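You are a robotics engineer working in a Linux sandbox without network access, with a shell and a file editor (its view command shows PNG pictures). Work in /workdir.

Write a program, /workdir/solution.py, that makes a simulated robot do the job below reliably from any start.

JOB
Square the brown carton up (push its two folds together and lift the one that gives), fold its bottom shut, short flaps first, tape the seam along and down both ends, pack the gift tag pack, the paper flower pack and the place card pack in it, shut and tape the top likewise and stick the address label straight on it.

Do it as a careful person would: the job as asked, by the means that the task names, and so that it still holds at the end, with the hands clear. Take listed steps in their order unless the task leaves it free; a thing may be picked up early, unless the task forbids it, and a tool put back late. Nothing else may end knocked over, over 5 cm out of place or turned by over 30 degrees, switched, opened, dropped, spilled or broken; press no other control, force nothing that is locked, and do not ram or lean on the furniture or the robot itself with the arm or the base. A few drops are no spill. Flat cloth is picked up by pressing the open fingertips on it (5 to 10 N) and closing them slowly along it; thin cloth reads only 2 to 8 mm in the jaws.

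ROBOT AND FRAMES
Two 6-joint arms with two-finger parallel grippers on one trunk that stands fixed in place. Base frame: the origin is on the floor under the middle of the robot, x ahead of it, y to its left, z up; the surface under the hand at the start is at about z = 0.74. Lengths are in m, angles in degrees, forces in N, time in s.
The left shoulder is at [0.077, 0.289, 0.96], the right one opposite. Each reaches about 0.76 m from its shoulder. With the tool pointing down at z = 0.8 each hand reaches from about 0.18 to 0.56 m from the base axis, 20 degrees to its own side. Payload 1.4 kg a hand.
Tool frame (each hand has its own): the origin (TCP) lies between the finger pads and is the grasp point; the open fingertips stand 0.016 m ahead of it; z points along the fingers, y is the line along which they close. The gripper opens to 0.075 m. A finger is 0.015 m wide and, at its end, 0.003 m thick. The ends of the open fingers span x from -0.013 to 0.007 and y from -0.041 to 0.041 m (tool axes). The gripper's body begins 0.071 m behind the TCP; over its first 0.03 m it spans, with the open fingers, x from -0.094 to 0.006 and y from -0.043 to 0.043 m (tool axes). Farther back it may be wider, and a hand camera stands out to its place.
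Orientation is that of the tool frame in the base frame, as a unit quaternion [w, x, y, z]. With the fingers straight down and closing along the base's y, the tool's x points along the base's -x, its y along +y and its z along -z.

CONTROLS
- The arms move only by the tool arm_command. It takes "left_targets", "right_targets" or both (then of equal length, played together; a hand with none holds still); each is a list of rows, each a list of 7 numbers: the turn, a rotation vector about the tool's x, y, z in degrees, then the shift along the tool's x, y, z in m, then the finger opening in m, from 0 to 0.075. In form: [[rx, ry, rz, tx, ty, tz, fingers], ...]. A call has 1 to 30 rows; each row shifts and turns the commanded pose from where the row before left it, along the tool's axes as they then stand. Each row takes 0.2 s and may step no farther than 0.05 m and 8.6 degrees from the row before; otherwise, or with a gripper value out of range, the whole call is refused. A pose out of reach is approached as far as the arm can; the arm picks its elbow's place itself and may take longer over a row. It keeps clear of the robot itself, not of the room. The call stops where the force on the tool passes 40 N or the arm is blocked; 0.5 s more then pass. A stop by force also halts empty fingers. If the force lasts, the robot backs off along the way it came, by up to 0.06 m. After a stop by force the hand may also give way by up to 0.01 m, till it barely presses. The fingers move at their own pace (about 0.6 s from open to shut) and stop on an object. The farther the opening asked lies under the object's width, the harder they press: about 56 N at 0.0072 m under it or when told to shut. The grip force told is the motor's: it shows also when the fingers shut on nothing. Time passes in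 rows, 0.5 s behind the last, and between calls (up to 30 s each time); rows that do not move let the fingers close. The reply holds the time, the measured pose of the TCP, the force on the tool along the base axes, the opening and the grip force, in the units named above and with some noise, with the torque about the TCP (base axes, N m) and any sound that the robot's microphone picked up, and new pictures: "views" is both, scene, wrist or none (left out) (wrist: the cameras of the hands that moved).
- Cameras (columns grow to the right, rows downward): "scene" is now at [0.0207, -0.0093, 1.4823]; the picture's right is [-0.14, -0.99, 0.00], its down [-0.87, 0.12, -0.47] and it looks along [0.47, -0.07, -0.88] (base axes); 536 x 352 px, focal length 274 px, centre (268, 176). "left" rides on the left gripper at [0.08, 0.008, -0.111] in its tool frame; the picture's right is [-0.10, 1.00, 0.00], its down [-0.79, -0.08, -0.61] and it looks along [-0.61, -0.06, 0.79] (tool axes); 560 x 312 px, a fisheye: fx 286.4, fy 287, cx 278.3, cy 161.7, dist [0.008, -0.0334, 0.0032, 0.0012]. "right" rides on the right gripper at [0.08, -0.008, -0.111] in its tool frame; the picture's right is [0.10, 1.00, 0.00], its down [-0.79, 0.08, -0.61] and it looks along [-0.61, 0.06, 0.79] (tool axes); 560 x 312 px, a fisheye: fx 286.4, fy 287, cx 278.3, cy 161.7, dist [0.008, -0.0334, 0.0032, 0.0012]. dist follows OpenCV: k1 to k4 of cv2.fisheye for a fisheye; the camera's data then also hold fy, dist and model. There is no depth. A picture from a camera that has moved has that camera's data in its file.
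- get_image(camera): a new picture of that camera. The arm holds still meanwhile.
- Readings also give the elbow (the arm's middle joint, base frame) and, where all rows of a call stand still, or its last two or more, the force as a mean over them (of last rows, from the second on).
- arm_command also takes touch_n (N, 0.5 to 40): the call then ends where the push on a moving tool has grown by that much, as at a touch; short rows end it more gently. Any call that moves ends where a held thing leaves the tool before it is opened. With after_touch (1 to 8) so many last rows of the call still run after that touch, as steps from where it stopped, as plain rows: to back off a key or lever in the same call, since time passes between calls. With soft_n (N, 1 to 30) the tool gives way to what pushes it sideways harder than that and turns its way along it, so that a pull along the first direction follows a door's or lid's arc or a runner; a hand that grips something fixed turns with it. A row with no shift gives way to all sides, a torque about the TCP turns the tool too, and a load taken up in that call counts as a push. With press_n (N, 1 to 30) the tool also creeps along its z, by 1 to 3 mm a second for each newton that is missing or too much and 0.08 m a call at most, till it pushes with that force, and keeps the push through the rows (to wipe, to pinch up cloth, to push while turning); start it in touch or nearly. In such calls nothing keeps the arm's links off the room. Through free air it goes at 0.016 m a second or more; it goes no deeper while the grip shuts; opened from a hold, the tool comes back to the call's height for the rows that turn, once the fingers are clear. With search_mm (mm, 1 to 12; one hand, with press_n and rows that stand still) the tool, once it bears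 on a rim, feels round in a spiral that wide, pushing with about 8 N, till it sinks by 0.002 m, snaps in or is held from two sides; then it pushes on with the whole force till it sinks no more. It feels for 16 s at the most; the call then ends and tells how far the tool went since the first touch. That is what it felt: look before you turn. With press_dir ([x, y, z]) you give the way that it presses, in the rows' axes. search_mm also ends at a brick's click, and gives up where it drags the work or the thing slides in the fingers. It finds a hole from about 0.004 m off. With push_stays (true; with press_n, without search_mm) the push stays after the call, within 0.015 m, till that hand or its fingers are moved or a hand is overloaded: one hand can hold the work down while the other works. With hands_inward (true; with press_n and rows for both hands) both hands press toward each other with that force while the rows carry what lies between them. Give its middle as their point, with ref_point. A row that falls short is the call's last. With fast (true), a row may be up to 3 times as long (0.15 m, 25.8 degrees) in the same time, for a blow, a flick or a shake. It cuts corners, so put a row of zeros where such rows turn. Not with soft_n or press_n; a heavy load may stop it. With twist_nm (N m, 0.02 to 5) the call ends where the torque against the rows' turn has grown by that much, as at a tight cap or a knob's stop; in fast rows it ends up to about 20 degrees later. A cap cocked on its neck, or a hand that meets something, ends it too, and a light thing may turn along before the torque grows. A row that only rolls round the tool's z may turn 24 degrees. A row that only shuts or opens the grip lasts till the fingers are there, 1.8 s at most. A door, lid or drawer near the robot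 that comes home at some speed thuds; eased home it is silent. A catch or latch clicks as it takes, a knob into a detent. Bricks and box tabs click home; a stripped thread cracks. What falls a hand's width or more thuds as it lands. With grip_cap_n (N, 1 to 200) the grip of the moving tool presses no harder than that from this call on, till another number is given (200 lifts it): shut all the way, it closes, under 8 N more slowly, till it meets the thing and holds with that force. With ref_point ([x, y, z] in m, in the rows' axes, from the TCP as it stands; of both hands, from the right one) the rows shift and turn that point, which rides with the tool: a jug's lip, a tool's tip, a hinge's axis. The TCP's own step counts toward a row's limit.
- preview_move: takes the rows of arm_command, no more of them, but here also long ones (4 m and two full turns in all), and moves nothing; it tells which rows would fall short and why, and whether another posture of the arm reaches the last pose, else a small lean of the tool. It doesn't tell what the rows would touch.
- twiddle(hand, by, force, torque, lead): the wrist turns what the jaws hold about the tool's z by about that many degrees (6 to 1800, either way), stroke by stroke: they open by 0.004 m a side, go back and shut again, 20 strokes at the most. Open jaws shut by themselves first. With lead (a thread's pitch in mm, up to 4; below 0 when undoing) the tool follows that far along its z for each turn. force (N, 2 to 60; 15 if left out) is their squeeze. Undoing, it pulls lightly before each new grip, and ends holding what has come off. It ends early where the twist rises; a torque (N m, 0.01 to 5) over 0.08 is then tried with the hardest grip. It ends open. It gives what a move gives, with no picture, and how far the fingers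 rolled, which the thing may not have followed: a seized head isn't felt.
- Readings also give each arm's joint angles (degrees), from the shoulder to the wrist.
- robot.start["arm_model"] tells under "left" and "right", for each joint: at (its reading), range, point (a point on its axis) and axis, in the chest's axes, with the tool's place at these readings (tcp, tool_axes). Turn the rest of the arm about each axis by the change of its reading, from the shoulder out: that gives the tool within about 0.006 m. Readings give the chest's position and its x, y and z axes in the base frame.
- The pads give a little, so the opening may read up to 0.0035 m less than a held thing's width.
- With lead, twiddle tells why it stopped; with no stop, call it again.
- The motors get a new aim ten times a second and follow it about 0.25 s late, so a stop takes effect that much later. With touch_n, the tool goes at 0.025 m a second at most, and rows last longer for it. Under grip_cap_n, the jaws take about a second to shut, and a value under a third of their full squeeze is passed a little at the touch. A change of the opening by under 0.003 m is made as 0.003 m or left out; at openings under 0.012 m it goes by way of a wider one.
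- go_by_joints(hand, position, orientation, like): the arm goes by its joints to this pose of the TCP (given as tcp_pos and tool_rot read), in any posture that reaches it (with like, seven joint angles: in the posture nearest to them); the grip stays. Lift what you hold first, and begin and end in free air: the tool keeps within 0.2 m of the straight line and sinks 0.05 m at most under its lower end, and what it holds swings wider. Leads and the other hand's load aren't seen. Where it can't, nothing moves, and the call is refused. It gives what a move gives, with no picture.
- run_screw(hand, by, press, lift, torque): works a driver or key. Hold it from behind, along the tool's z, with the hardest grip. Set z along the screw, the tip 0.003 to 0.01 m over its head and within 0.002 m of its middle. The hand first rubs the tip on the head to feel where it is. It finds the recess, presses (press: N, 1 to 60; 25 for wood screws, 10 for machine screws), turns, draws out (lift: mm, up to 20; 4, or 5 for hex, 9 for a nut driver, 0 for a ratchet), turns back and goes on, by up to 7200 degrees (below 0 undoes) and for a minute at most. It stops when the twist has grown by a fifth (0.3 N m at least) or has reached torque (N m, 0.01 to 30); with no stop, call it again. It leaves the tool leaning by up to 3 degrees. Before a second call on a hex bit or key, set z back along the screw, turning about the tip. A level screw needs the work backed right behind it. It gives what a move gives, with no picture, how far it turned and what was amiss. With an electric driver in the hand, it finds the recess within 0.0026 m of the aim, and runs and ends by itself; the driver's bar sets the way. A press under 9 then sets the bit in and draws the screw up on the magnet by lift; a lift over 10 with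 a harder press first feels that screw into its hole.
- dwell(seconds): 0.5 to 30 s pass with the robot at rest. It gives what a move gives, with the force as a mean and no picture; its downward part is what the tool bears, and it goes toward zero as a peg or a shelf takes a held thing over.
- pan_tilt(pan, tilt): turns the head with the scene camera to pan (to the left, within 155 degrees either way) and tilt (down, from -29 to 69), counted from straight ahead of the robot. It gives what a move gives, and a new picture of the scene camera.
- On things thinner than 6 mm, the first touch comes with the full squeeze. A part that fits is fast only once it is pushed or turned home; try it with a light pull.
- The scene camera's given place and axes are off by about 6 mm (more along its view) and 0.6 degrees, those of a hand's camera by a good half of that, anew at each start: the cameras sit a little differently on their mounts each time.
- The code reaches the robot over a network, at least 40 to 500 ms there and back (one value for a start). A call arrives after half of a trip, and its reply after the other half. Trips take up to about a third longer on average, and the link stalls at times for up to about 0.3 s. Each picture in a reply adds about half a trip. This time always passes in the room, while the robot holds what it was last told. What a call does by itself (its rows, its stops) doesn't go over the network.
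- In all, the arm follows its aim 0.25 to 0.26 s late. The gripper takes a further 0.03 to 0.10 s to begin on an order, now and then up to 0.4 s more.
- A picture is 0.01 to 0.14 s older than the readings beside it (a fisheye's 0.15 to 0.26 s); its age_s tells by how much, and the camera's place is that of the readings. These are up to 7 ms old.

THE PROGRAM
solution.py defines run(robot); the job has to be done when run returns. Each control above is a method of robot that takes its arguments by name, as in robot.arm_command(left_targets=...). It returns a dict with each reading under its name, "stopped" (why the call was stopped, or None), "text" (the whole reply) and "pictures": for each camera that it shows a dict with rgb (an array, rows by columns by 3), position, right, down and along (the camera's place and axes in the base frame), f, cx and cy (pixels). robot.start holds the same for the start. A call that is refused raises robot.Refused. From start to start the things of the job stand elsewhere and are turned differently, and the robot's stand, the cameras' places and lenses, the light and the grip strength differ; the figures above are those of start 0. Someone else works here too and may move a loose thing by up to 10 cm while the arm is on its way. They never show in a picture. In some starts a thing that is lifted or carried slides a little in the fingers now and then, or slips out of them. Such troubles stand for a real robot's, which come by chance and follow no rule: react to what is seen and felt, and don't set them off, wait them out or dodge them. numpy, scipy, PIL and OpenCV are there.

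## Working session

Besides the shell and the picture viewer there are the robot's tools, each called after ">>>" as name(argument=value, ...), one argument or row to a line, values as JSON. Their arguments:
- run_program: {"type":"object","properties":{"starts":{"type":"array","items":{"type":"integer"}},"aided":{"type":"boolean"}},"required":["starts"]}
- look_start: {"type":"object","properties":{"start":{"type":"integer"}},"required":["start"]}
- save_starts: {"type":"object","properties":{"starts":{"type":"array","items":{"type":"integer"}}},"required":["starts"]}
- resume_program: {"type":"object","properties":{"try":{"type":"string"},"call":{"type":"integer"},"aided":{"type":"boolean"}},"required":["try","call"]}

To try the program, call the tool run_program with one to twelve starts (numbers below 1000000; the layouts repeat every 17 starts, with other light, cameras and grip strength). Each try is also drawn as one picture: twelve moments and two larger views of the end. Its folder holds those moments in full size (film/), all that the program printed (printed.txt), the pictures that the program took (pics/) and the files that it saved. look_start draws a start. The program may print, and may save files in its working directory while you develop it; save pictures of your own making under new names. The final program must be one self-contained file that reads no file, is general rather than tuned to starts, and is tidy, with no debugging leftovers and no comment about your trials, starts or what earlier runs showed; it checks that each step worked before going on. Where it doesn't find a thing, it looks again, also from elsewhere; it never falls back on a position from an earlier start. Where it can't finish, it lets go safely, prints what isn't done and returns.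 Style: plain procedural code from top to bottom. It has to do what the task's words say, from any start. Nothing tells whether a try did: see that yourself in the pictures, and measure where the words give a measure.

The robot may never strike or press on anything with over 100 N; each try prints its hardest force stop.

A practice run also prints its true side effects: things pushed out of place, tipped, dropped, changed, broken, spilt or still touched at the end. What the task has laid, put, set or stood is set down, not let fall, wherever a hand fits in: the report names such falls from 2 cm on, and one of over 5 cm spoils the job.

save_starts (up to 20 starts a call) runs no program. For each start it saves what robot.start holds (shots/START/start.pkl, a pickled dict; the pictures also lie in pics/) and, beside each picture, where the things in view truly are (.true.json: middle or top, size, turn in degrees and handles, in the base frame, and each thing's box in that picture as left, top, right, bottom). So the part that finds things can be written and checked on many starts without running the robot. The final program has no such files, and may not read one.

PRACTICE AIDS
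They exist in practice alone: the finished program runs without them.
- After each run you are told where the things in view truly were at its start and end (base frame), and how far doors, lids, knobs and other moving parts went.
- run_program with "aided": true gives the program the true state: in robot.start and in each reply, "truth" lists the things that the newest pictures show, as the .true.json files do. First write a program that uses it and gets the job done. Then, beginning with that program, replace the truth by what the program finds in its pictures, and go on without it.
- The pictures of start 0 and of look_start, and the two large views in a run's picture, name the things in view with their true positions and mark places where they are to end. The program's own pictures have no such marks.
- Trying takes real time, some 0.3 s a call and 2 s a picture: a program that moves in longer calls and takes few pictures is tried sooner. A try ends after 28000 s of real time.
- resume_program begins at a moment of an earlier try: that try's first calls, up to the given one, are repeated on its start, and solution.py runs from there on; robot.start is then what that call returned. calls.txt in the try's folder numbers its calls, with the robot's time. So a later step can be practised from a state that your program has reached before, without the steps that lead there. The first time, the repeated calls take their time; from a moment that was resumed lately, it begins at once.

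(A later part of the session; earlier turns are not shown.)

View /workdir/pics/s0.png

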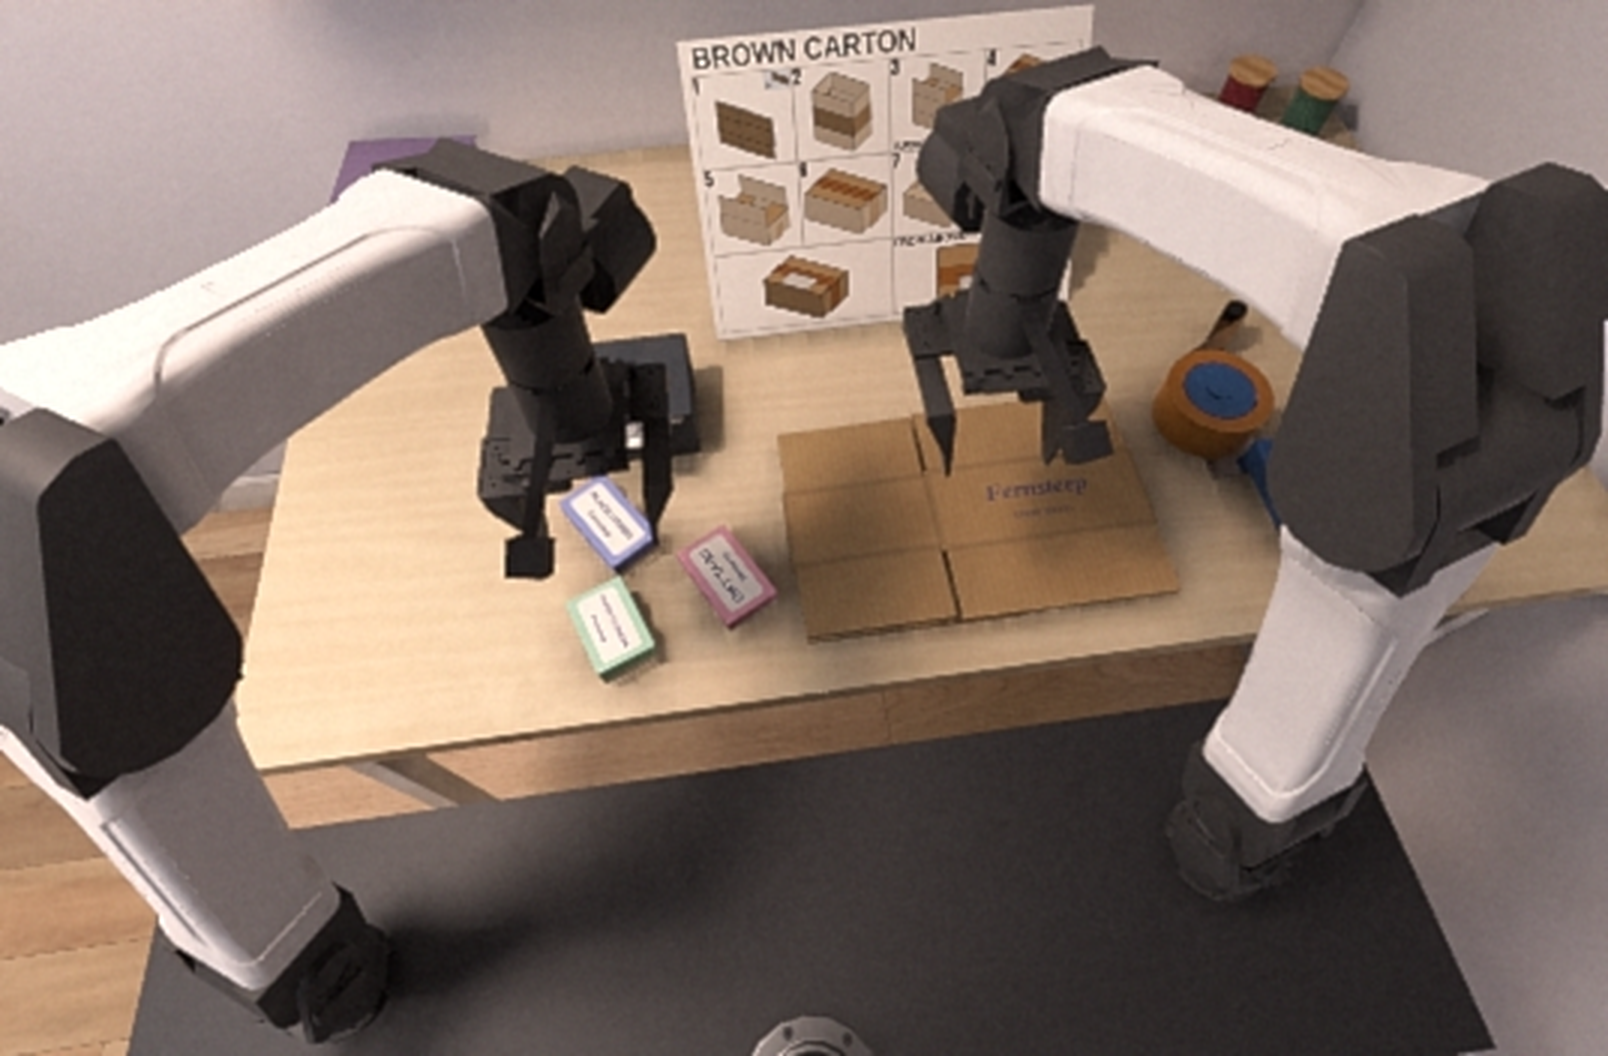

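View /workdir/pics/m1.png

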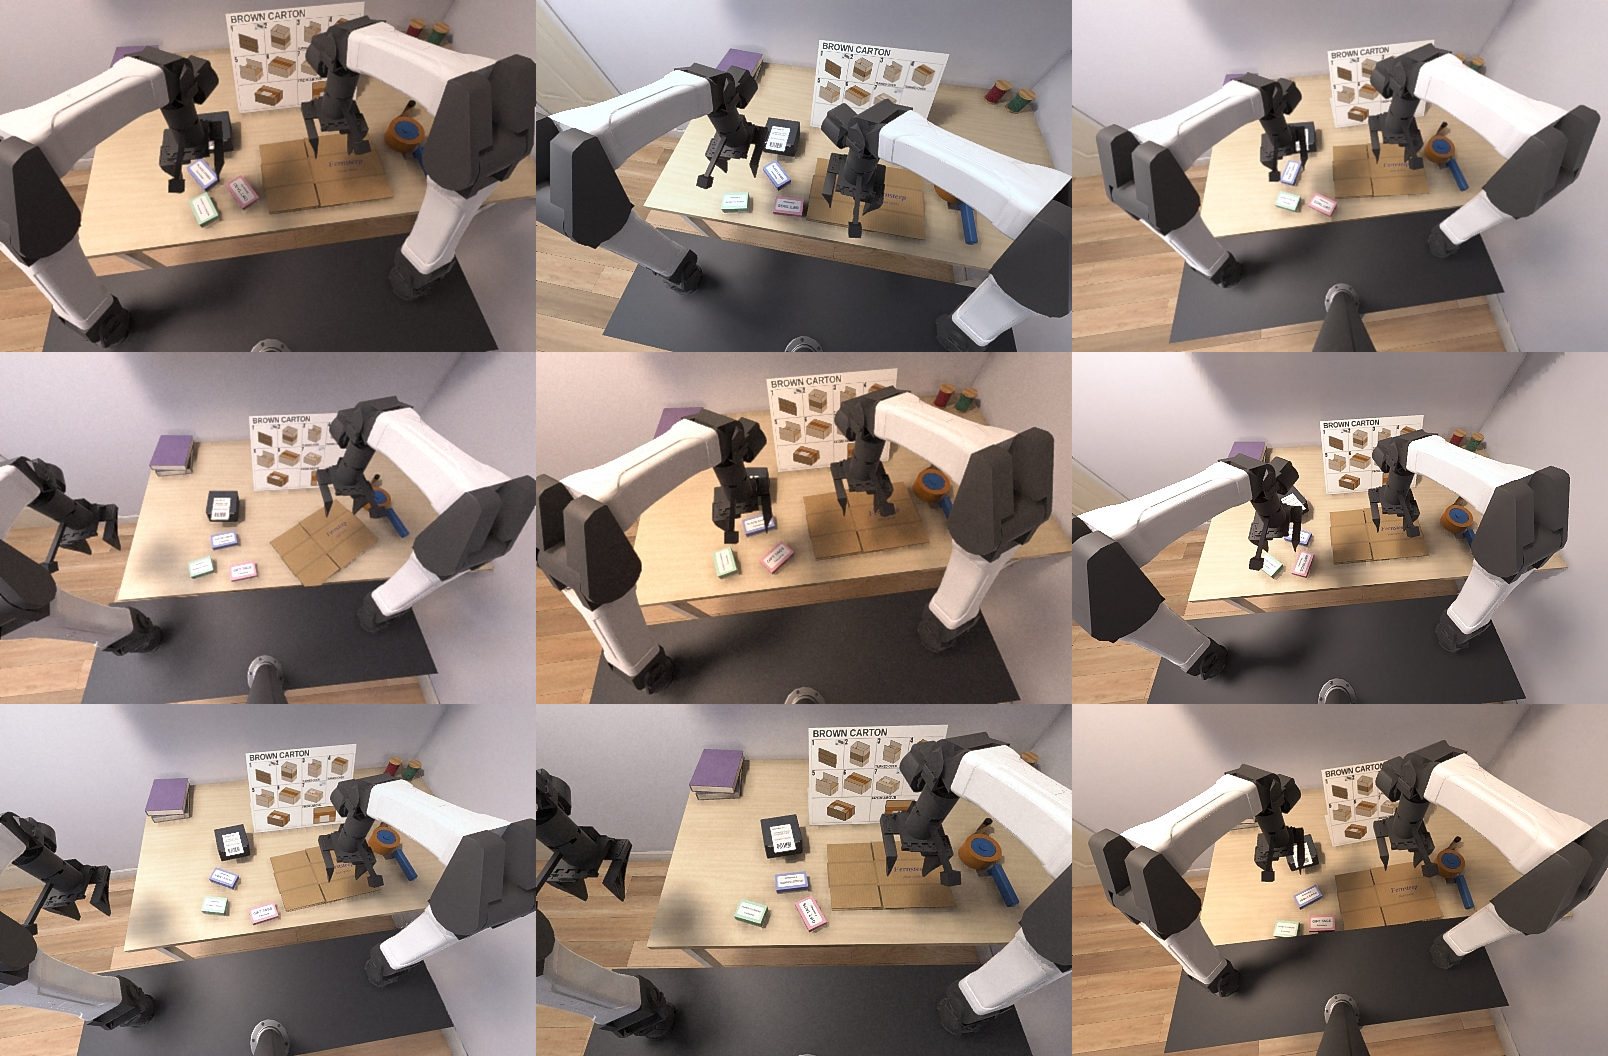

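View /workdir/pics/m2.png

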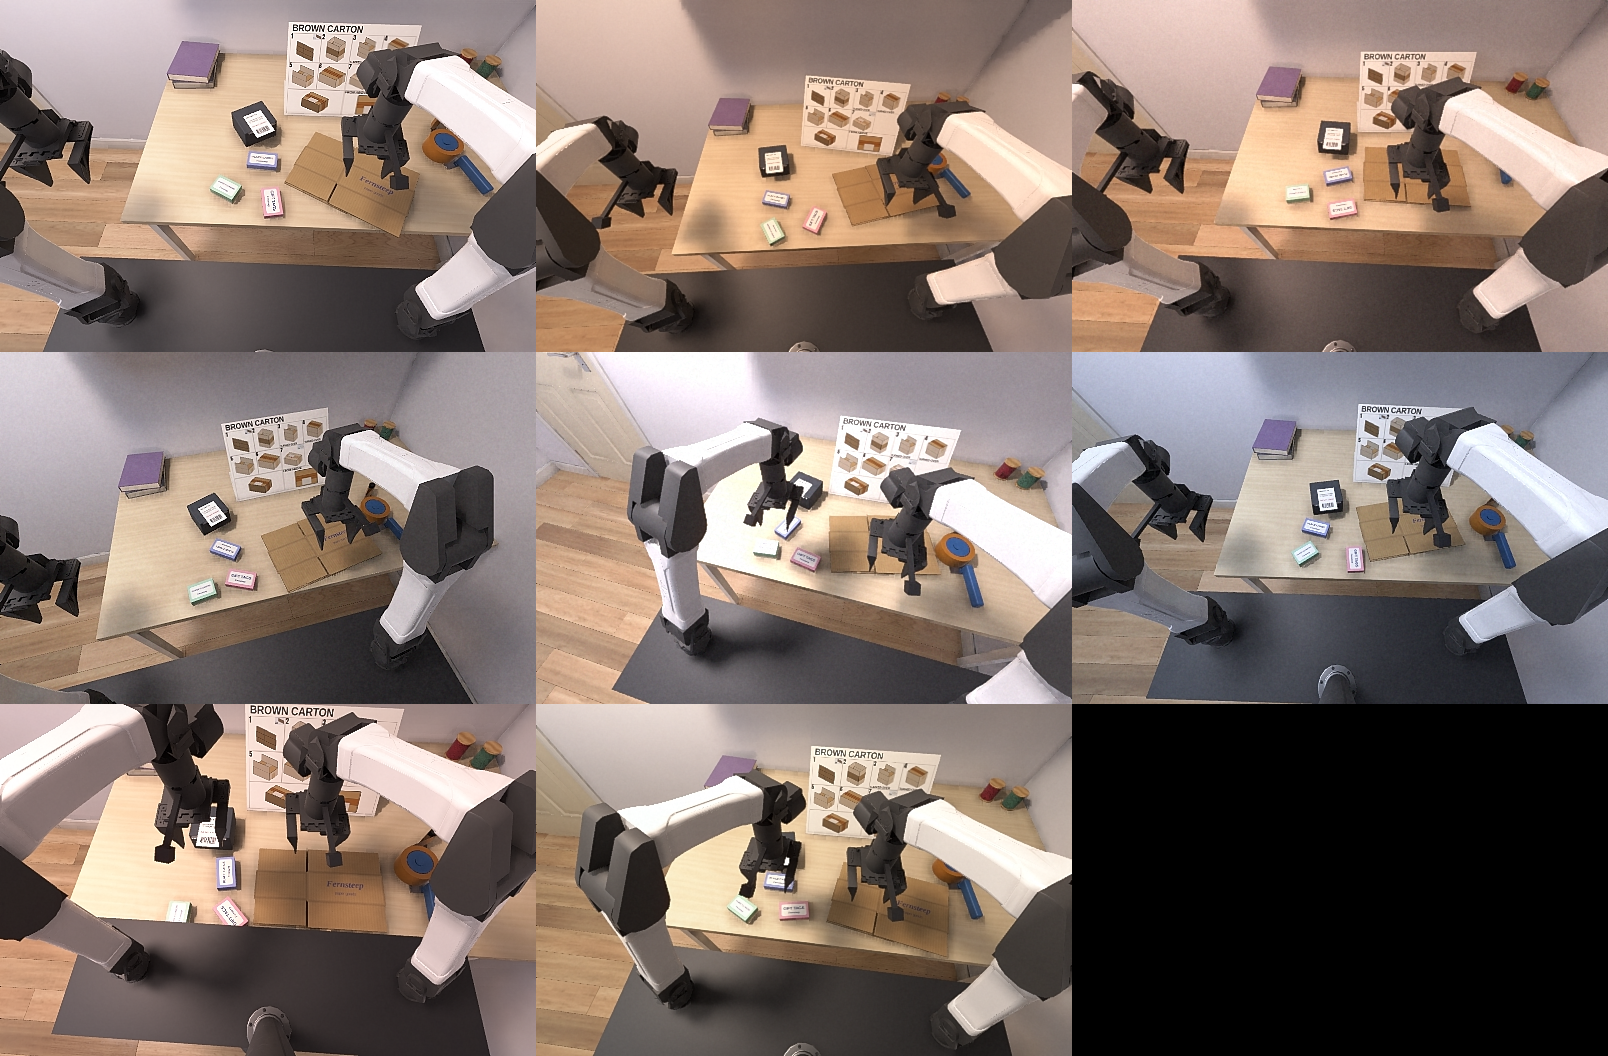

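```bash
cd /workdir; python3 -c "import mujoco; print(mujoco.__version__)"; python3 -c "
import importlib.metadata as m
print(sorted((d.metadata['Name'],d.version) for d in m.distributions()))"; cat shots/0/pics/000_right.true.json | python3 -c "
import json,sys
for t in json.load(sys.stdin)['things']: print(t)"; python3 - <<'E'
import json,glob
names={}
for f in glob.glob('/workdir/shots/*/pics/*.true.json'):
    for t in json.load(open(f))['things']:
        names.setdefault(t['name'],(f,t))
for n,(f,t) in names.items(): print(f[15:30],t)
E
```

```text
3.10.0
[('PyOpenGL', '3.1.10'), ('absl-py', '2.2.2'), ('etils', '1.12.0'), ('fsspec', '2024.12.0'), ('glfw', '2.10.0'), ('importlib_resources', '6.4.4'), ('mujoco', '3.10.0'), ('numpy', '2.3.5'), ('opencv-python-headless', '4.12.0.88'), ('pillow', '12.3.0'), ('scipy', '1.16.1'), ('typing_extensions', '4.15.0'), ('zipp', '3.21.0')]
{'name': 'brown carton', 'centre': [0.417, -0.15, 0.742], 'size': [0.22, 0.091, 0.004], 'yaw': -90.0, 'tilt': 0, 'foot_top_z': [0.74, 0.743]}
{'name': 'gift tag pack', 'centre': [0.37, 0.026, 0.752], 'size': [0.092, 0.056, 0.024], 'yaw': 28.0, 'tilt': 0, 'foot_top_z': [0.74, 0.764], 'box': [419, 48, 472, 135]}
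{'name': 'brown carton inside', 'top': [0.377, -0.15, 0.818], 'size': [0.208, 0.138], 'yaw': -90.0}
{'name': 'paper flower pack', 'centre': [0.328, 0.137, 0.757], 'size': [0.08, 0.056, 0.034], 'yaw': -158.0, 'tilt': 0, 'foot_top_z': [0.74, 0.774], 'box': [483, 41, 541, 121]}
{'name': 'place card pack', 'centre': [0.443, 0.137, 0.755], 'size': [0.096, 0.054, 0.03], 'yaw': -147.0, 'tilt': 0, 'foot_top_z': [0.74, 0.77], 'box': [465, 112, 504, 183]}
{'name': 'address label', 'centre': [0.544, 0.1, 0.815], 'size': [0.064, 0.1, 0.0], 'yaw': -90.0, 'tilt': 0, 'foot_top_z': [0.814, 0.816], 'box': [441, 197, 490, 247]}
{'name': 'brown carton front bottom flap', 'centre': [0.333, -0.15, 0.742], 'handles': [[0.303, -0.114, 0.742]], 'moves': 'turns', 'axis': [0.0, 1.0, 0.0], 'pivot': [0.371, -0.15, 0.742], 'now': 0.0, 'shut_open': [90.0, 0.0], 'box': [221, 3, 419, 78]}
{'name': 'brown carton left bottom flap', 'centre': [0.337, -0.115, 0.748], 'handles': [[0.307, -0.139, 0.749]], 'moves': 'turns', 'axis': [0.0, -1.0, 0.03], 'pivot': [0.375, -0.115, 0.748], 'now': 0.0, 'shut_open': [90.0, 0.0], 'box': [284, 9, 421, 89]}
{'name': 'brown carton back bottom flap', 'centre': [0.333, -0.3, 0.751], 'handles': [[0.303, -0.336, 0.751]], 'moves': 'turns', 'axis': [0.0, -1.0, 0.0], 'pivot': [0.371, -0.3, 0.751], 'now': 0.0, 'shut_open': [90.0, 0.0], 'box': [92, -8, 286, 85]}
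{'name': 'brown carton left wall', 'centre': [0.417, -0.115, 0.748], 'moves': 'turns', 'axis': [-1.0, 0.0, 0.0], 'pivot': [0.417, -0.19, 0.749], 'now': 2.0, 'shut_open': [90.0, 0.0], 'box': [277, 74, 405, 146]}
{'name': 'brown carton back wall', 'centre': [0.417, -0.3, 0.751], 'moves': 'turns', 'axis': [-1.0, 0.0, 0.0], 'pivot': [0.417, -0.41, 0.749], 'now': 178.0, 'shut_open': [90.0, 0.0], 'box': [103, 57, 284, 144]}
{'name': 'brown carton front top flap', 'centre': [0.501, -0.15, 0.742], 'handles': [[0.531, -0.15, 0.742]], 'moves': 'turns', 'axis': [0.0, -1.0, 0.0], 'pivot': [0.463, -0.15, 0.742], 'now': 0.0, 'shut_open': [90.0, 0.0], 'box': [272, 139, 280, 184]}
{'name': 'brown carton left top flap', 'centre': [0.497, -0.115, 0.748], 'handles': [[0.527, -0.115, 0.748]], 'moves': 'turns', 'axis': [0.0, 1.0, -0.03], 'pivot': [0.459, -0.115, 0.748], 'now': 0.0, 'shut_open': [90.0, 0.0], 'box': [276, 139, 384, 188]}
{'name': 'brown carton back top flap', 'centre': [0.501, -0.3, 0.751], 'handles': [[0.531, -0.3, 0.751]], 'moves': 'turns', 'axis': [0.0, 1.0, 0.0], 'pivot': [0.463, -0.3, 0.751], 'now': 0.0, 'shut_open': [90.0, 0.0], 'box': [122, 131, 274, 188]}
{'name': 'label feeder', 'centre': [0.577, 0.1, 0.777], 'size': [0.12, 0.118, 0.075], 'yaw': -90.0, 'tilt': 0, 'foot_top_z': [0.74, 0.815], 'box': [408, 182, 492, 265]}
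{'name': 'blue tape gun', 'centre': [0.457, -0.515, 0.769], 'size': [0.307, 0.125, 0.058], 'yaw': 0.0, 'tilt': 0, 'foot_top_z': [0.74, 0.798], 'handles': [[0.363, -0.532, 0.769]], 'box': [9, 7, 121, 222]}
3/pics/000_scen {'name': 'brown carton', 'centre': [0.323, -0.203, 0.742], 'size': [0.22, 0.091, 0.004], 'yaw': -59.0, 'tilt': 0, 'foot_top_z': [0.74, 0.743]}
3/pics/000_scen {'name': 'gift tag pack', 'centre': [0.259, 0.058, 0.752], 'size': [0.092, 0.056, 0.024], 'yaw': -83.0, 'tilt': 0, 'foot_top_z': [0.74, 0.764], 'box': [229, 209, 257, 230]}
3/pics/000_scen {'name': 'brown carton inside', 'top': [0.289, -0.223, 0.818], 'size': [0.208, 0.138], 'yaw': -59.0}
3/pics/000_scen {'name': 'paper flower pack', 'centre': [0.283, 0.206, 0.757], 'size': [0.08, 0.056, 0.034], 'yaw': 104.0, 'tilt': 0, 'foot_top_z': [0.74, 0.774], 'box': [188, 204, 215, 227]}
3/pics/000_scen {'name': 'place card pack', 'centre': [0.387, 0.127, 0.755], 'size': [0.096, 0.054, 0.03], 'yaw': -81.0, 'tilt': 0, 'foot_top_z': [0.74, 0.77], 'box': [211, 179, 238, 199]}
3/pics/000_scen {'name': 'address label', 'centre': [0.498, 0.131, 0.815], 'size': [0.064, 0.1, 0.0], 'yaw': -94.0, 'tilt': 0, 'foot_top_z': [0.814, 0.816], 'box': [211, 146, 230, 167]}
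3/pics/000_scen {'name': 'brown carton left wall', 'centre': [0.305, -0.173, 0.748], 'moves': 'turns', 'axis': [-0.86, -0.51, 0.0], 'pivot': [0.343, -0.237, 0.749], 'now': 2.0, 'shut_open': [90.0, 0.0], 'box': [281, 185, 325, 223]}
3/pics/000_scen {'name': 'brown carton left bottom flap', 'centre': [0.236, -0.213, 0.748], 'handles': [[0.223, -0.249, 0.749]], 'moves': 'turns', 'axis': [0.51, -0.86, 0.03], 'pivot': [0.269, -0.194, 0.748], 'now': 0.0, 'shut_open': [90.0, 0.0], 'box': [296, 201, 339, 234]}
3/pics/000_scen {'name': 'brown carton front bottom flap', 'centre': [0.251, -0.246, 0.742], 'handles': [[0.207, -0.23, 0.742]], 'moves': 'turns', 'axis': [-0.51, 0.86, 0.0], 'pivot': [0.284, -0.226, 0.742], 'now': 0.0, 'shut_open': [90.0, 0.0], 'box': [296, 202, 351, 234]}
3/pics/000_scen {'name': 'brown carton left top flap', 'centre': [0.374, -0.132, 0.748], 'handles': [[0.399, -0.117, 0.748]], 'moves': 'turns', 'axis': [-0.51, 0.86, -0.03], 'pivot': [0.341, -0.152, 0.748], 'now': 0.0, 'shut_open': [90.0, 0.0], 'box': [270, 172, 310, 205]}
3/pics/000_scen {'name': 'brown carton back wall', 'centre': [0.399, -0.332, 0.751], 'moves': 'turns', 'axis': [-0.86, -0.51, 0.0], 'pivot': [0.455, -0.427, 0.749], 'now': 178.0, 'shut_open': [90.0, 0.0], 'box': [310, 158, 365, 202]}
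3/pics/000_scen {'name': 'brown carton front top flap', 'centre': [0.395, -0.16, 0.742], 'handles': [[0.421, -0.145, 0.742]], 'moves': 'turns', 'axis': [0.51, -0.86, 0.0], 'pivot': [0.362, -0.18, 0.742], 'now': 0.0, 'shut_open': [90.0, 0.0], 'box': [270, 171, 311, 202]}
3/pics/000_scen {'name': 'brown carton back bottom flap', 'centre': [0.327, -0.375, 0.751], 'handles': [[0.319, -0.421, 0.751]], 'moves': 'turns', 'axis': [0.51, -0.86, 0.0], 'pivot': [0.36, -0.355, 0.751], 'now': 0.0, 'shut_open': [90.0, 0.0], 'box': [327, 174, 379, 216]}
3/pics/000_scen {'name': 'brown carton back top flap', 'centre': [0.471, -0.289, 0.751], 'handles': [[0.497, -0.274, 0.751]], 'moves': 'turns', 'axis': [-0.51, 0.86, 0.0], 'pivot': [0.438, -0.309, 0.751], 'now': 0.0, 'shut_open': [90.0, 0.0], 'box': [299, 147, 348, 183]}
3/pics/000_scen {'name': 'label feeder', 'centre': [0.531, 0.129, 0.777], 'size': [0.12, 0.118, 0.075], 'yaw': -94.0, 'tilt': 0, 'foot_top_z': [0.74, 0.815], 'box': [206, 139, 240, 170]}
3/pics/000_scen {'name': 'blue tape gun', 'centre': [0.49, -0.538, 0.769], 'size': [0.307, 0.125, 0.058], 'yaw': 11.0, 'tilt': 0, 'foot_top_z': [0.74, 0.798], 'handles': [[0.402, -0.573, 0.769]], 'box': [363, 122, 410, 186]}
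5/pics/000_scen {'name': 'carton leaflet', 'centre': [0.778, -0.216, 0.873], 'size': [0.42, 0.193, 0.265], 'yaw': -89.0, 'tilt': 0, 'foot_top_z': [0.74, 1.005], 'box': [248, 63, 352, 143]}
9/pics/000_scen {'name': 'brown carton right bottom flap', 'centre': [0.342, -0.32, 0.744], 'handles': [[0.327, -0.285, 0.744]], 'moves': 'turns', 'axis': [0.46, 0.88, -0.03], 'pivot': [0.376, -0.338, 0.744], 'now': -0.0, 'shut_open': [90.0, 0.0]}
```

>>> look_start(
  start=0,
)

```text
t: 0.0
left_tcp_pos: [0.3183, 0.1015, 0.9571]
left_tool_rot: [0.001, 0.001, 1.0, -0.003]
left_ft_force: [-0.9, 0.0, -0.3]
left_ft_torque: [-0.03, 0.02, 0.02]
left_finger_gap: 0.075
left_gripper_force: 0.1
left_joint angles: [33.2, 19.6, 0.0, 86.7, 73.4, 89.8, 33.1]
left_elbow: [0.1511, 0.2399, 1.2089]
right_tcp_pos: [0.3445, -0.1933, 0.9567]
right_tool_rot: [0.003, -0.001, 1.0, 0.004]
right_ft_force: [-0.7, -0.5, -0.1]
right_ft_torque: [0.0, 0.0, -0.01]
right_finger_gap: 0.075
right_gripper_force: 0.0
right_joint angles: [17.8, 15.9, 0.0, 91.6, 72.1, 89.7, 17.7]
right_elbow: [0.148, -0.2719, 1.2139]
chest position: [-0.0, -0.0001, 0.9599]
chest axes: [[1.0, 0.0, 0.0], [0.0, 1.0, 0.0], [0.0, 0.0, 1.0]]
head pan, tilt: [-7.9, 61.8]
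pictures: runs/002_start0/pics/000_scene.png, runs/002_start0/pics/000_right.png, runs/002_start0/pics/000_left.png
```

```bash
mkdir -p /workdir/dev && cd /workdir/dev && cat > lib0.py <<'E'
import math, time, pickle
import numpy as np
import cv2
from scipy.spatial.transform import Rotation as Rot

def unit(v):
    v = np.asarray(v, float)
    return v / np.linalg.norm(v)

def quat_to_mat(q):
    return Rot.from_quat([q[1], q[2], q[3], q[0]]).as_matrix()

def mat_to_quat(R):
    q = Rot.from_matrix(R).as_quat()
    return [float(q[3]), float(q[0]), float(q[1]), float(q[2])]

def frame(z, x):
    z = unit(z)
    x = np.asarray(x, float)
    x = unit(x - z * (x @ z))
    return np.column_stack([x, np.cross(z, x), z])

S = {}

def init(robot):
    S['robot'] = robot
    S['last'] = robot.start
    S['cmd'] = {h: pose(h) for h in ('left', 'right')}
    S['grip'] = {h: robot.start[h + '_finger_gap'] for h in ('left', 'right')}

def pose(h):
    r = S['last']
    return np.array(r[h + '_tcp_pos'], float), quat_to_mat(r[h + '_tool_rot'])

def rows_to(h, p1, R1, g, step=0.03, turn=7.0, n=None):
    p0, R0 = S['cmd'][h]
    rv = Rot.from_matrix(R0.T @ R1).as_rotvec()
    if n is None:
        n = max(1, int(math.ceil(max(np.linalg.norm(p1 - p0) / step, np.degrees(np.linalg.norm(rv)) / turn))))
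    rows = []
    R = R0
    for i in range(n):
        rows.append(list(np.degrees(rv) / n) + list(R.T @ (p1 - p0) / n) + [g])
        R = R @ Rot.from_rotvec(rv / n).as_matrix()
    return [[float(v) for v in r] for r in rows]

def move(h, p, R=None, g=None, step=0.03, **kw):
    p = np.asarray(p, float)
    R = S['cmd'][h][1] if R is None else R
    g = S['grip'][h] if g is None else g
    rows = rows_to(h, p, R, g, step)
    for i in range(0, len(rows), 30):
        r = S['robot'].arm_command(**{h + '_targets': rows[i:i + 30]}, **kw)
        S['last'] = r
    S['cmd'][h] = (p, R)
    S['grip'][h] = g
    pm, Rm = pose(h)
    print(h, 'cmd', p.round(4), 'err', ((pm - p) * 1000).round(1), 'rot', np.degrees(Rot.from_matrix(Rm @ R.T).as_rotvec()).round(1), 'F', r[h + '_ft_force'], 'J', r[h + '_joint angles'], r['stopped'], 't', r['t'])
    return r
E
cat > e1.py <<'E'
def run(robot):
    init(robot)
    import os
    print(os.getcwd(), os.listdir('.'))
    D = frame([0, 0, -1], [-1, 0, 0])
    r = move('left', [0.30, 0.40, 0.96], D)
    print(r['text'])
    # leaflet
    r = move('right', [0.58, -0.14, 0.93], frame([0.5, 0, -0.85], [-1, 0, 0]), views='wrist')
    print(r['text'])
    r = move('right', [0.60, -0.10, 0.96], frame([0.55, 0, -0.8], [-1, 0, 0]), views='wrist')
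    r = move('right', [0.60, -0.24, 0.96], frame([0.55, 0, -0.8], [-1, 0, 0]), views='wrist')
    r = move('right', [0.60, -0.24, 0.86], frame([0.55, 0, -0.8], [-1, 0, 0]), views='wrist')
    r = move('right', [0.60, -0.10, 0.86], frame([0.55, 0, -0.8], [-1, 0, 0]), views='wrist')
    r = move('right', [0.5, -0.30, 0.93], D)
    r = move('right', [0.48, -0.5, 0.86], D, views='wrist')
    r = move('right', [0.42, -0.5, 0.86], D, views='wrist')
    r = move('right', [0.50, -0.5, 0.85], frame([-0.3, 0, -0.95], [-1, 0, 0]), views='wrist')
    r = move('right', [0.48, -0.40, 0.86], D)
    r = move('right', [0.48, -0.40, 0.80], frame([0,0,-1],[0,1,0]), views='wrist')
    r = move('right', [0.48, -0.40, 0.95], D)
    r = move('right', [0.2, -0.55, 0.98], D)
    r = move('left', [0.50, 0.1, 0.87], D, views='wrist')
    r = move('left', [0.54, 0.21, 0.87], D)
    r = move('left', [0.55, 0.21, 0.80], frame([0,0,-1],[-0.3,1,0]), views='wrist')
    r = move('left', [0.50, 0.21, 0.90], D)
    r = move('left', [0.2, 0.55, 0.98], D, views='scene')
    r = robot.pan_tilt(pan=-30, tilt=50)
    print(robot.preview_move(left_targets=[[0,0,0,0,0,-0.3,0.07]]))
E
cat lib0.py e1.py > ../solution.py
```

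```text
(no output)
```

>>> run_program(
  starts=[0],
  aided=true,
)

```text
start 0: the program ran to its end; ended at 44 s after 21 calls; force stops 0; side effects: none; picture: runs/003_start0/film.png
truly, at the start (base frame, m): brown carton middle [0.417, -0.15, 0.742], turned -90.0 degrees; gift tag pack middle [0.37, 0.026, 0.752], turned 28.0 degrees; brown carton inside top [0.377, -0.15, 0.818], turned -90.0 degrees; paper flower pack middle [0.328, 0.137, 0.757], turned -158.0 degrees; place card pack middle [0.443, 0.137, 0.755], turned -147.0 degrees; address label middle [0.544, 0.1, 0.815], turned -90.0 degrees; brown carton front bottom flap middle [0.333, -0.15, 0.742], turned to 0.0 degrees (shut 90.0, open 0.0); brown carton left bottom flap middle [0.337, -0.115, 0.748], turned to 0.0 degrees (shut 90.0, open 0.0); brown carton back bottom flap middle [0.333, -0.3, 0.751], turned to 0.0 degrees (shut 90.0, open 0.0); brown carton left wall middle [0.417, -0.115, 0.748], turned to 2.0 degrees (shut 90.0, open 0.0); brown carton back wall middle [0.417, -0.3, 0.751], turned to 178.0 degrees (shut 90.0, open 0.0); brown carton front top flap middle [0.501, -0.15, 0.742], turned to 0.0 degrees (shut 90.0, open 0.0); brown carton left top flap middle [0.497, -0.115, 0.748], turned to 0.0 degrees (shut 90.0, open 0.0); brown carton back top flap middle [0.501, -0.3, 0.751], turned to 0.0 degrees (shut 90.0, open 0.0); label feeder middle [0.577, 0.1, 0.777], turned -90.0 degrees; blue tape gun middle [0.457, -0.515, 0.769], turned 0.0 degrees
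truly, at the end (base frame, m): gift tag pack middle [0.37, 0.026, 0.752], turned 28.0 degrees; brown carton inside top [0.377, -0.15, 0.818], turned -90.0 degrees; paper flower pack middle [0.328, 0.137, 0.757], turned -158.0 degrees; place card pack middle [0.443, 0.137, 0.755], turned -147.0 degrees; address label middle [0.544, 0.1, 0.815], turned -90.0 degrees; brown carton right bottom flap middle [0.337, -0.335, 0.744], turned to -0.0 degrees (shut 90.0, open 0.0); brown carton back bottom flap middle [0.333, -0.3, 0.751], turned to 0.0 degrees (shut 90.0, open 0.0); blue tape gun middle [0.457, -0.515, 0.769], turned 0.0 degrees; brown carton back wall middle [0.417, -0.3, 0.751], turned to 178.0 degrees (shut 90.0, open 0.0); brown carton back top flap middle [0.501, -0.3, 0.751], turned to 0.0 degrees (shut 90.0, open 0.0)
truly, parts that move: brown carton front bottom flap turns from 90 (shut) to 0 (open) degrees: 0 at the start, 0 to 0 on the way, 0 at the end; brown carton left bottom flap turns from 90 (shut) to 0 (open) degrees: 0 at the start, 0 to 0 on the way, 0 at the end; brown carton back bottom flap turns from 90 (shut) to 0 (open) degrees: 0 at the start, 0 to 0 on the way, 0 at the end; brown carton left wall turns from 90 (shut) to 0 (open) degrees: 2 at the start, 2 to 2 on the way, 2 at the end; brown carton back wall turns from 90 (shut) to 0 (open) degrees: 178 at the start, 178 to 178 on the way, 178 at the end; brown carton front top flap turns from 90 (shut) to 0 (open) degrees: 0 at the start, 0 to 0 on the way, 0 at the end; brown carton left top flap turns from 90 (shut) to 0 (open) degrees: 0 at the start, 0 to 0 on the way, 0 at the end; brown carton back top flap turns from 90 (shut) to 0 (open) degrees: 0 at the start, 0 to 0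 on the way, 0 at the end
9.8, 21.3] None t 31.4
left cmd [0.54 0.21 0.87] err [  6.  -18.4  -1.5] rot [-1.5 -6.8  0.1] F [3.8, 0.0, -2.2] J [11.5, 68.1, 0.0, 23.4, 81.6, 89.9, 11.6] None t 33.2
left cmd [0.55 0.21 0.8 ] err [-22.7 -11.9   2.9] rot [-0.1 -0.2  0.3] F [-3.9, 1.4, -0.7] J [16.7, 61.3, 0.0, 52.4, 66.0, 90.0, -56.3] None t 36.0
left cmd [0.5  0.21 0.9 ] err [-22.  -13.8   1.7] rot [-0.1 -0.5 -0.3] F [6.5, -1.8, 0.7] J [12.7, 49.0, 0.0, 52.7, 77.8, 90.0, 12.4] None t 38.8
left cmd [0.2  0.55 0.98] err [-26.  -12.4   2.3] rot [ 0.2 -0.5  0. ] F [-1.9, -2.0, -1.1] J [-56.5, 2.4, 0.0, 101.5, 75.7, 89.8, -56.6] None t 42.6
{'stopped': None, 'text': 'left hand would fall short: row 1 (row 1: joint 4 at its end (1 is at the shoulder); short by 0.248 m and 0.0 degrees; no clear posture reaches the last pose from here)', 'left hand would fall short': 'row 1 (row 1: joint 4 at its end (1 is at the shoulder); short by 0.248 m and 0.0 degrees; no clear posture reaches the last pose from here)', 'truth': [{'name': 'gift tag pack', 'centre': [0.37, 0.026, 0.752], 'size': [0.092, 0.056, 0.024], 'yaw': 28.0, 'tilt': 0, 'foot_top_z': [0.74, 0.764]}, {'name': 'brown carton inside', 'top': [0.377, -0.15, 0.818], 'size': [0.208, 0.138], 'yaw': -90.0}, {'name': 'paper flower pack', 'centre': [0.328, 0.137, 0.757], 'size': [0.08, 0.056, 0.034], 'yaw': -158.0, 'tilt': 0, 'foot_top_z': [0.74, 0.774]}, {'name': 'place card pack', 'centre': [0.443, 0.137, 0.755], 'size': [0.096, 0.054, 0.03], 'yaw': -147.0, 'tilt': 0, 'foot_top_z': [0.74, 0.77]}, {'name': 'address label', 'centre': [0.544, 0.1, 0.815], 'size': [0.064, 0.1, 0.0], 'yaw': -90.0, 'tilt': 0, 'foot_top_z': [0.814, 0.816]}, {'name': 'brown carton back bottom flap', 'centre': [0.333, -0.3, 0.751], 'handles': [[0.303, -0.336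, 0.751]], 'moves': 'turns', 'axis': [0.0, -1.0, 0.0], 'pivot': [0.371, -0.3, 0.751], 'now': 0.0, 'shut_open': [90.0, 0.0]}, {'name': 'blue tape gun', 'centre': [0.457, -0.515, 0.769], 'size': [0.307, 0.125, 0.058], 'yaw': 0.0, 'tilt': 0, 'foot_top_z': [0.74, 0.798], 'handles': [[0.363, -0.532, 0.769]]}, {'name': 'brown carton back wall', 'centre': [0.417, -0.3, 0.751], 'moves': 'turns', 'axis': [-1.0, 0.0, 0.0], 'pivot': [0.417, -0.41, 0.749], 'now': 178.0, 'shut_open': [90.0, 0.0]}, {'name': 'brown carton back top flap', 'centre': [0.501, -0.3, 0.751], 'handles': [[0.531, -0.3, 0.751]], 'moves': 'turns', 'axis': [0.0, 1.0, 0.0], 'pivot': [0.463, -0.3, 0.751], 'now': 0.0, 'shut_open': [90.0, 0.0]}], 'pictures': {}}
```

```bash
cd /workdir/runs/003_start0; ls . pics film; cat printed.txt | cut -c1-330 | head -80; cat calls.txt | head -5 | cut -c1-300
```

```text
.:
calls.txt
film
film.png
pics
printed.txt
solution.py

film:
00_0s.png
01_6s.png
02_13s.png
03_13s.png
04_19s.png
05_25s.png
06_31s.png
07_39s.png
08_43s.png
09_43s.png
10_44s.png
11_44s.png

pics:
000_left.json
000_left.png
000_right.json
000_right.png
000_scene.json
000_scene.png
002_right.json
002_right.png
003_right.json
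003_right.png
005_right.json
005_right.png
006_right.json
006_right.png
007_right.json
007_right.png
010_right.json
010_right.png
011_right.json
011_right.png
012_right.json
012_right.png
015_right.json
015_right.png
019_left.json
019_left.png
022_left.json
022_left.png
025_scene.json
025_scene.png
026_scene.json
026_scene.png
/workdir/runs/003_start0 ['.link', 'solution.py', 'printed.txt', 'pics']
left cmd [0.3  0.4  0.96] err [0.7 1.7 0.2] rot [ 0.2 -0.1  0. ] F [-2.8, -1.9, -1.1] J [-19.5, 6.5, 0.0, 102.2, 71.1, 90.3, -19.5] None t 2.6
t: 2.6
left_tcp_pos: [0.3007, 0.4017, 0.9602]
left_tool_rot: [0.001, 0.0, 1.0, 0.002]
left_ft_force: [-2.8, -1.9, -1.1]
left_ft_torque: [0.01, -0.01, 0.06]
left_finger_gap: 0.075
left_gripper_force: 0.0
left_joint angles: [-19.5, 6.5, 0.0, 102.2, 71.1, 90.3, -19.5]
left_elbow: [0.107, 0.3171, 1.2221]
right_tcp_pos: [0.3446, -0.1931, 0.9567]
right_tool_rot: [0.003, -0.002, 1.0, 0.004]
right_ft_force: [0.4, 0.1, -0.5]
right_ft_torque: [-0.02, 0.01, 0.0]
right_finger_gap: 0.075
right_gripper_force: 0.0
right_joint angles: [17.9, 15.9, 0.0, 91.6, 72.1, 89.7, 17.7]
right_elbow: [0.148, -0.2719, 1.2139]
left joints allow a turn about the tool's z of: [100.0, -140.0]
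chest position: [-0.0, -0.0001, 0.9599]
chest axes: [[1.0, 0.0, 0.0], [0.0, 1.0, 0.0], [0.0, 0.0, 1.0]]
head pan, tilt: [-7.9, 61.8]
right cmd [ 0.58 -0.14  0.93] err [-2.  -0.3 -0.5] rot [ 0.3  0.1 -0.2] F [-7.2, -3.3, -1.1] J [18.6, 46.1, 0.0, 53.9, 50.9, 99.0, 16.5] None t 5.0
t: 5.0
left_tcp_pos: [0.3008, 0.4017, 0.9601]
left_tool_rot: [0.001, 0.0, 1.0, 0.004]
left_ft_force: [-1.8, -0.1, -0.7]
left_ft_torque: [0.04, 0.01, 0.04]
left_finger_gap: 0.075
left_gripper_force: 0.0
left_joint angles: [-19.5, 6.6, 0.0, 102.2, 71.0, 90.3, -19.5]
left_elbow: [0.107, 0.3171, 1.2221]
right_tcp_pos: [0.578, -0.1403, 0.9295]
right_tool_rot: [0.262, 0.002, 0.965, 0.002]
right_ft_force: [-7.2, -3.3, -1.1]
right_ft_torque: [0.03, -0.01, 0.01]
right_finger_gap: 0.075
right_gripper_force: 0.1
right_joint angles: [18.6, 46.1, 0.0, 53.9, 50.9, 99.0, 16.5]
right_elbow: [0.2588, -0.2329, 1.1431]
right joints allow a turn about the tool's z of: [100.0, -140.0]
chest position: [-0.0, -0.0001, 0.9599]
chest axes: [[1.0, 0.0, 0.0], [0.0, 1.0, 0.0], [0.0, 0.0, 1.0]]
head pan, tilt: [-7.9, 61.8]
right cmd [ 0.6  -0.1   0.96] err [3.  0.8 5.8] rot [ 0.7 -1.2  0.1] F [-6.9, -3.3, -0.5] J [22.4, 57.0, 0.0, 27.4, 61.7, 102.3, 18.7] None t 6.2
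right cmd [ 0.6  -0.24  0.96] err [ 1.1 -0.4  1.2] rot [ 0.1 -0.  -0.2] F [5.0, -0.4, 1.1] J [7.1, 41.2, 0.0, 56.9, 47.5, 94.1, 6.1] None t 7.8
right cmd [ 0.6  -0.24  0.86] err [-1.3 -0.5  1.6] rot [-0.  -0.  -0.4] F [2.2, -0.2, 0.7] J [7.1, 43.0, 0.0, 76.6, 26.2, 94.1, 6.1] None t 9.3
right cmd [ 0.6  -0.1   0.86] err [ 2.1  0.3 -0.4] rot [ 0.2 -0.2  0.1] F [-4.2, -2.3, 0.7] J [22.4, 53.7, 0.0, 57.4, 36.1, 102.3, 18.7] None t 10.9
right cmd [ 0.5  -0.3   0.93] err [29.7  5.8 -7.9] rot [ 0.  -7.7 -0.3] F [2.1, 0.0, -2.9] J [0.7, 54.3, 0.0, 37.5, 80.5, 90.1, 0.9] None t 13.3
right cmd [ 0.48 -0.5   0.86] err [ 4.1  4.  -2.5] rot [-0.3 -1.4 -0.3] F [-7.0, 3.6, 0.2] J [-22.8, 60.4, 0.0, 41.5, 76.7, 89.7, -22.5] None t 15.5
right cmd [ 0.42 -0.5   0.86] err [ 4.9  6.7 -1.8] rot [-0.2 -1.1 -0.2] F [4.8, -1.1, 0.2] J [-25.4, 43.3, 0.0, 72.5, 63.1, 89.7, -25.2] None t 16.5
right cmd [ 0.5  -0.5   0.85] err [-11.3  -5.7  -0.2] rot [ -2.8 -17.3   0.2] F [-10.3, 3.4, -2.5] J [-22.7, 65.7, 0.0, 33.3, 80.2, 92.7, -22.5] None t 17.6
right cmd [ 0.48 -0.4   0.86] err [-42.1   5.7  -0.9] rot [ 0.  -9.8  0.2] F [4.2, 0.0, 0.2] J [-13.5, 30.6, 0.0, 92.6, 47.4, 87.7, -13.5] None t 19.0
right cmd [ 0.48 -0.4   0.8 ] err [-30.    6.9  -3. ] rot [ -0.1 -10.3   0.3] F [-1.2, 0.2, 0.2] J [-20.8, 33.9, 0.0, 105.1, 31.3, 86.4, 69.1] None t 22.2
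right cmd [ 0.48 -0.4   0.95] err [-55.5   5.9  -6.9] rot [  0.1 -10.2  -0.3] F [-0.7, -0.8, -1.0] J [-14.0, 23.5, 0.0, 83.6, 63.0, 87.5, -13.5] None t 25.4
right cmd [ 0.2  -0.55  0.98] err [-58.2   4.8 -55.3] rot [ -0.3 -10.2  -0.2] F [-0.5, 0.5, 0.0] J [-68.6, -2.0, 0.0, 118.1, 59.8, 80.6, -68.1] None t 28.2
left cmd [0.5  0.1  0.87] err [11.3  4.4  4.3] rot [-2.2 -5.  -0.2] F [-7.4, 2.6, -1.7] J [21.5, 66.8, 0.0, 24.8, 82.9, 89.8, 21.3] None t 31.4
left cmd [0.54 0.21 0.87] err [  6.  -18.4  -1.5] rot [-1.5 -6.8  0.1] F [3.8, 0.0, -2.2] J [11.5, 68.1, 0.0, 23.4, 81.6, 89.9, 11.6] None t 33.2
left cmd [0.55 0.21 0.8 ] err [-22.7 -11.9   2.9] rot [-0.1 -0.2  0.3] F [-3.9, 1.4, -0.7] J [16.7, 61.3, 0.0, 52.4, 66.0, 90.0, -56.3] None t 36.0
left cmd [0.5  0.21 0.9 ] err [-22.  -13.8   1.7] rot [-0.1 -0.5 -0.3] F [6.5, -1.8, 0.7] J [12.7, 49.0, 0.0, 52.7, 77.8, 90.0, 12.4] None t 38.8
left cmd [0.2  0.55 0.98] err [-26.  -12.4   2.3] rot [ 0.2 -0.5  0. ] F [-1.9, -2.0, -1.1] J [-56.5, 2.4, 0.0, 101.5, 75.7, 89.8, -56.6] None t 42.6
{'stopped': None, 'text': 'left hand would fall short: row 1 (row 1: joint 4 at its end (1 is at the shoulder); short by 0.248 m and 0.0 degrees; no clear posture reaches the last pose from here)', 'left hand would fall short': 'row 1 (row 1: joint 4 at its end (1 is at the shoulder); short by 0.248 m and 0.0 degrees; no clear p
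1 2.6 s arm_command
2 5.0 s arm_command
3 6.2 s arm_command
4 7.8 s arm_command
5 9.3 s arm_command
```

```bash
cd /workdir/dev && cat > mont.py <<'E'
#!/usr/bin/env python3
"""mont.py out.png cols scale file1 file2 ... (file may have :x0,y0,x1,y1 crop)"""
import sys, os
from PIL import Image, ImageDraw
out, cols, sc = sys.argv[1], int(sys.argv[2]), float(sys.argv[3])
ims=[]
for f in sys.argv[4:]:
    crop=None
    if ':' in f:
        f,c=f.split(':'); crop=[int(v) for v in c.split(',')]
    im=Image.open(f).convert('RGB')
    if crop: im=im.crop(crop)
    im=im.resize((int(im.width*sc),int(im.height*sc)),Image.LANCZOS)
    d=ImageDraw.Draw(im); d.rectangle([0,0,110,12],fill=(0,0,0)); d.text((2,0),os.path.basename(f)[:-4],fill=(255,255,0))
    ims.append(im)
w=max(i.width for i in ims); h=max(i.height for i in ims)
rows=(len(ims)+cols-1)//cols
M=Image.new('RGB',(w*cols,h*rows))
for k,im in enumerate(ims): M.paste(im,((k%cols)*w,(k//cols)*h))
M.save(out)
E
chmod +x mont.py; cd ../runs/003_start0/pics; python3 - <<'E'
from PIL import Image
for n in ['002_right','003_right','005_right','006_right','007_right','010_right','011_right','012_right','015_right','019_left','022_left']:
    Image.open(n+'.png').rotate(180).save('/tmp/r_'+n+'.png')
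E
/workdir/dev/mont.py /workdir/pics/a.png 2 1.5 /tmp/r_003_right.png /tmp/r_005_right.png /tmp/r_006_right.png /tmp/r_007_right.png;  /workdir/dev/mont.py /workdir/pics/b.png 2 1.5 /tmp/r_010_right.png /tmp/r_011_right.png /tmp/r_012_right.png /tmp/r_015_right.png /tmp/r_019_left.png /tmp/r_022_left.png
```

```text
(no output)
```

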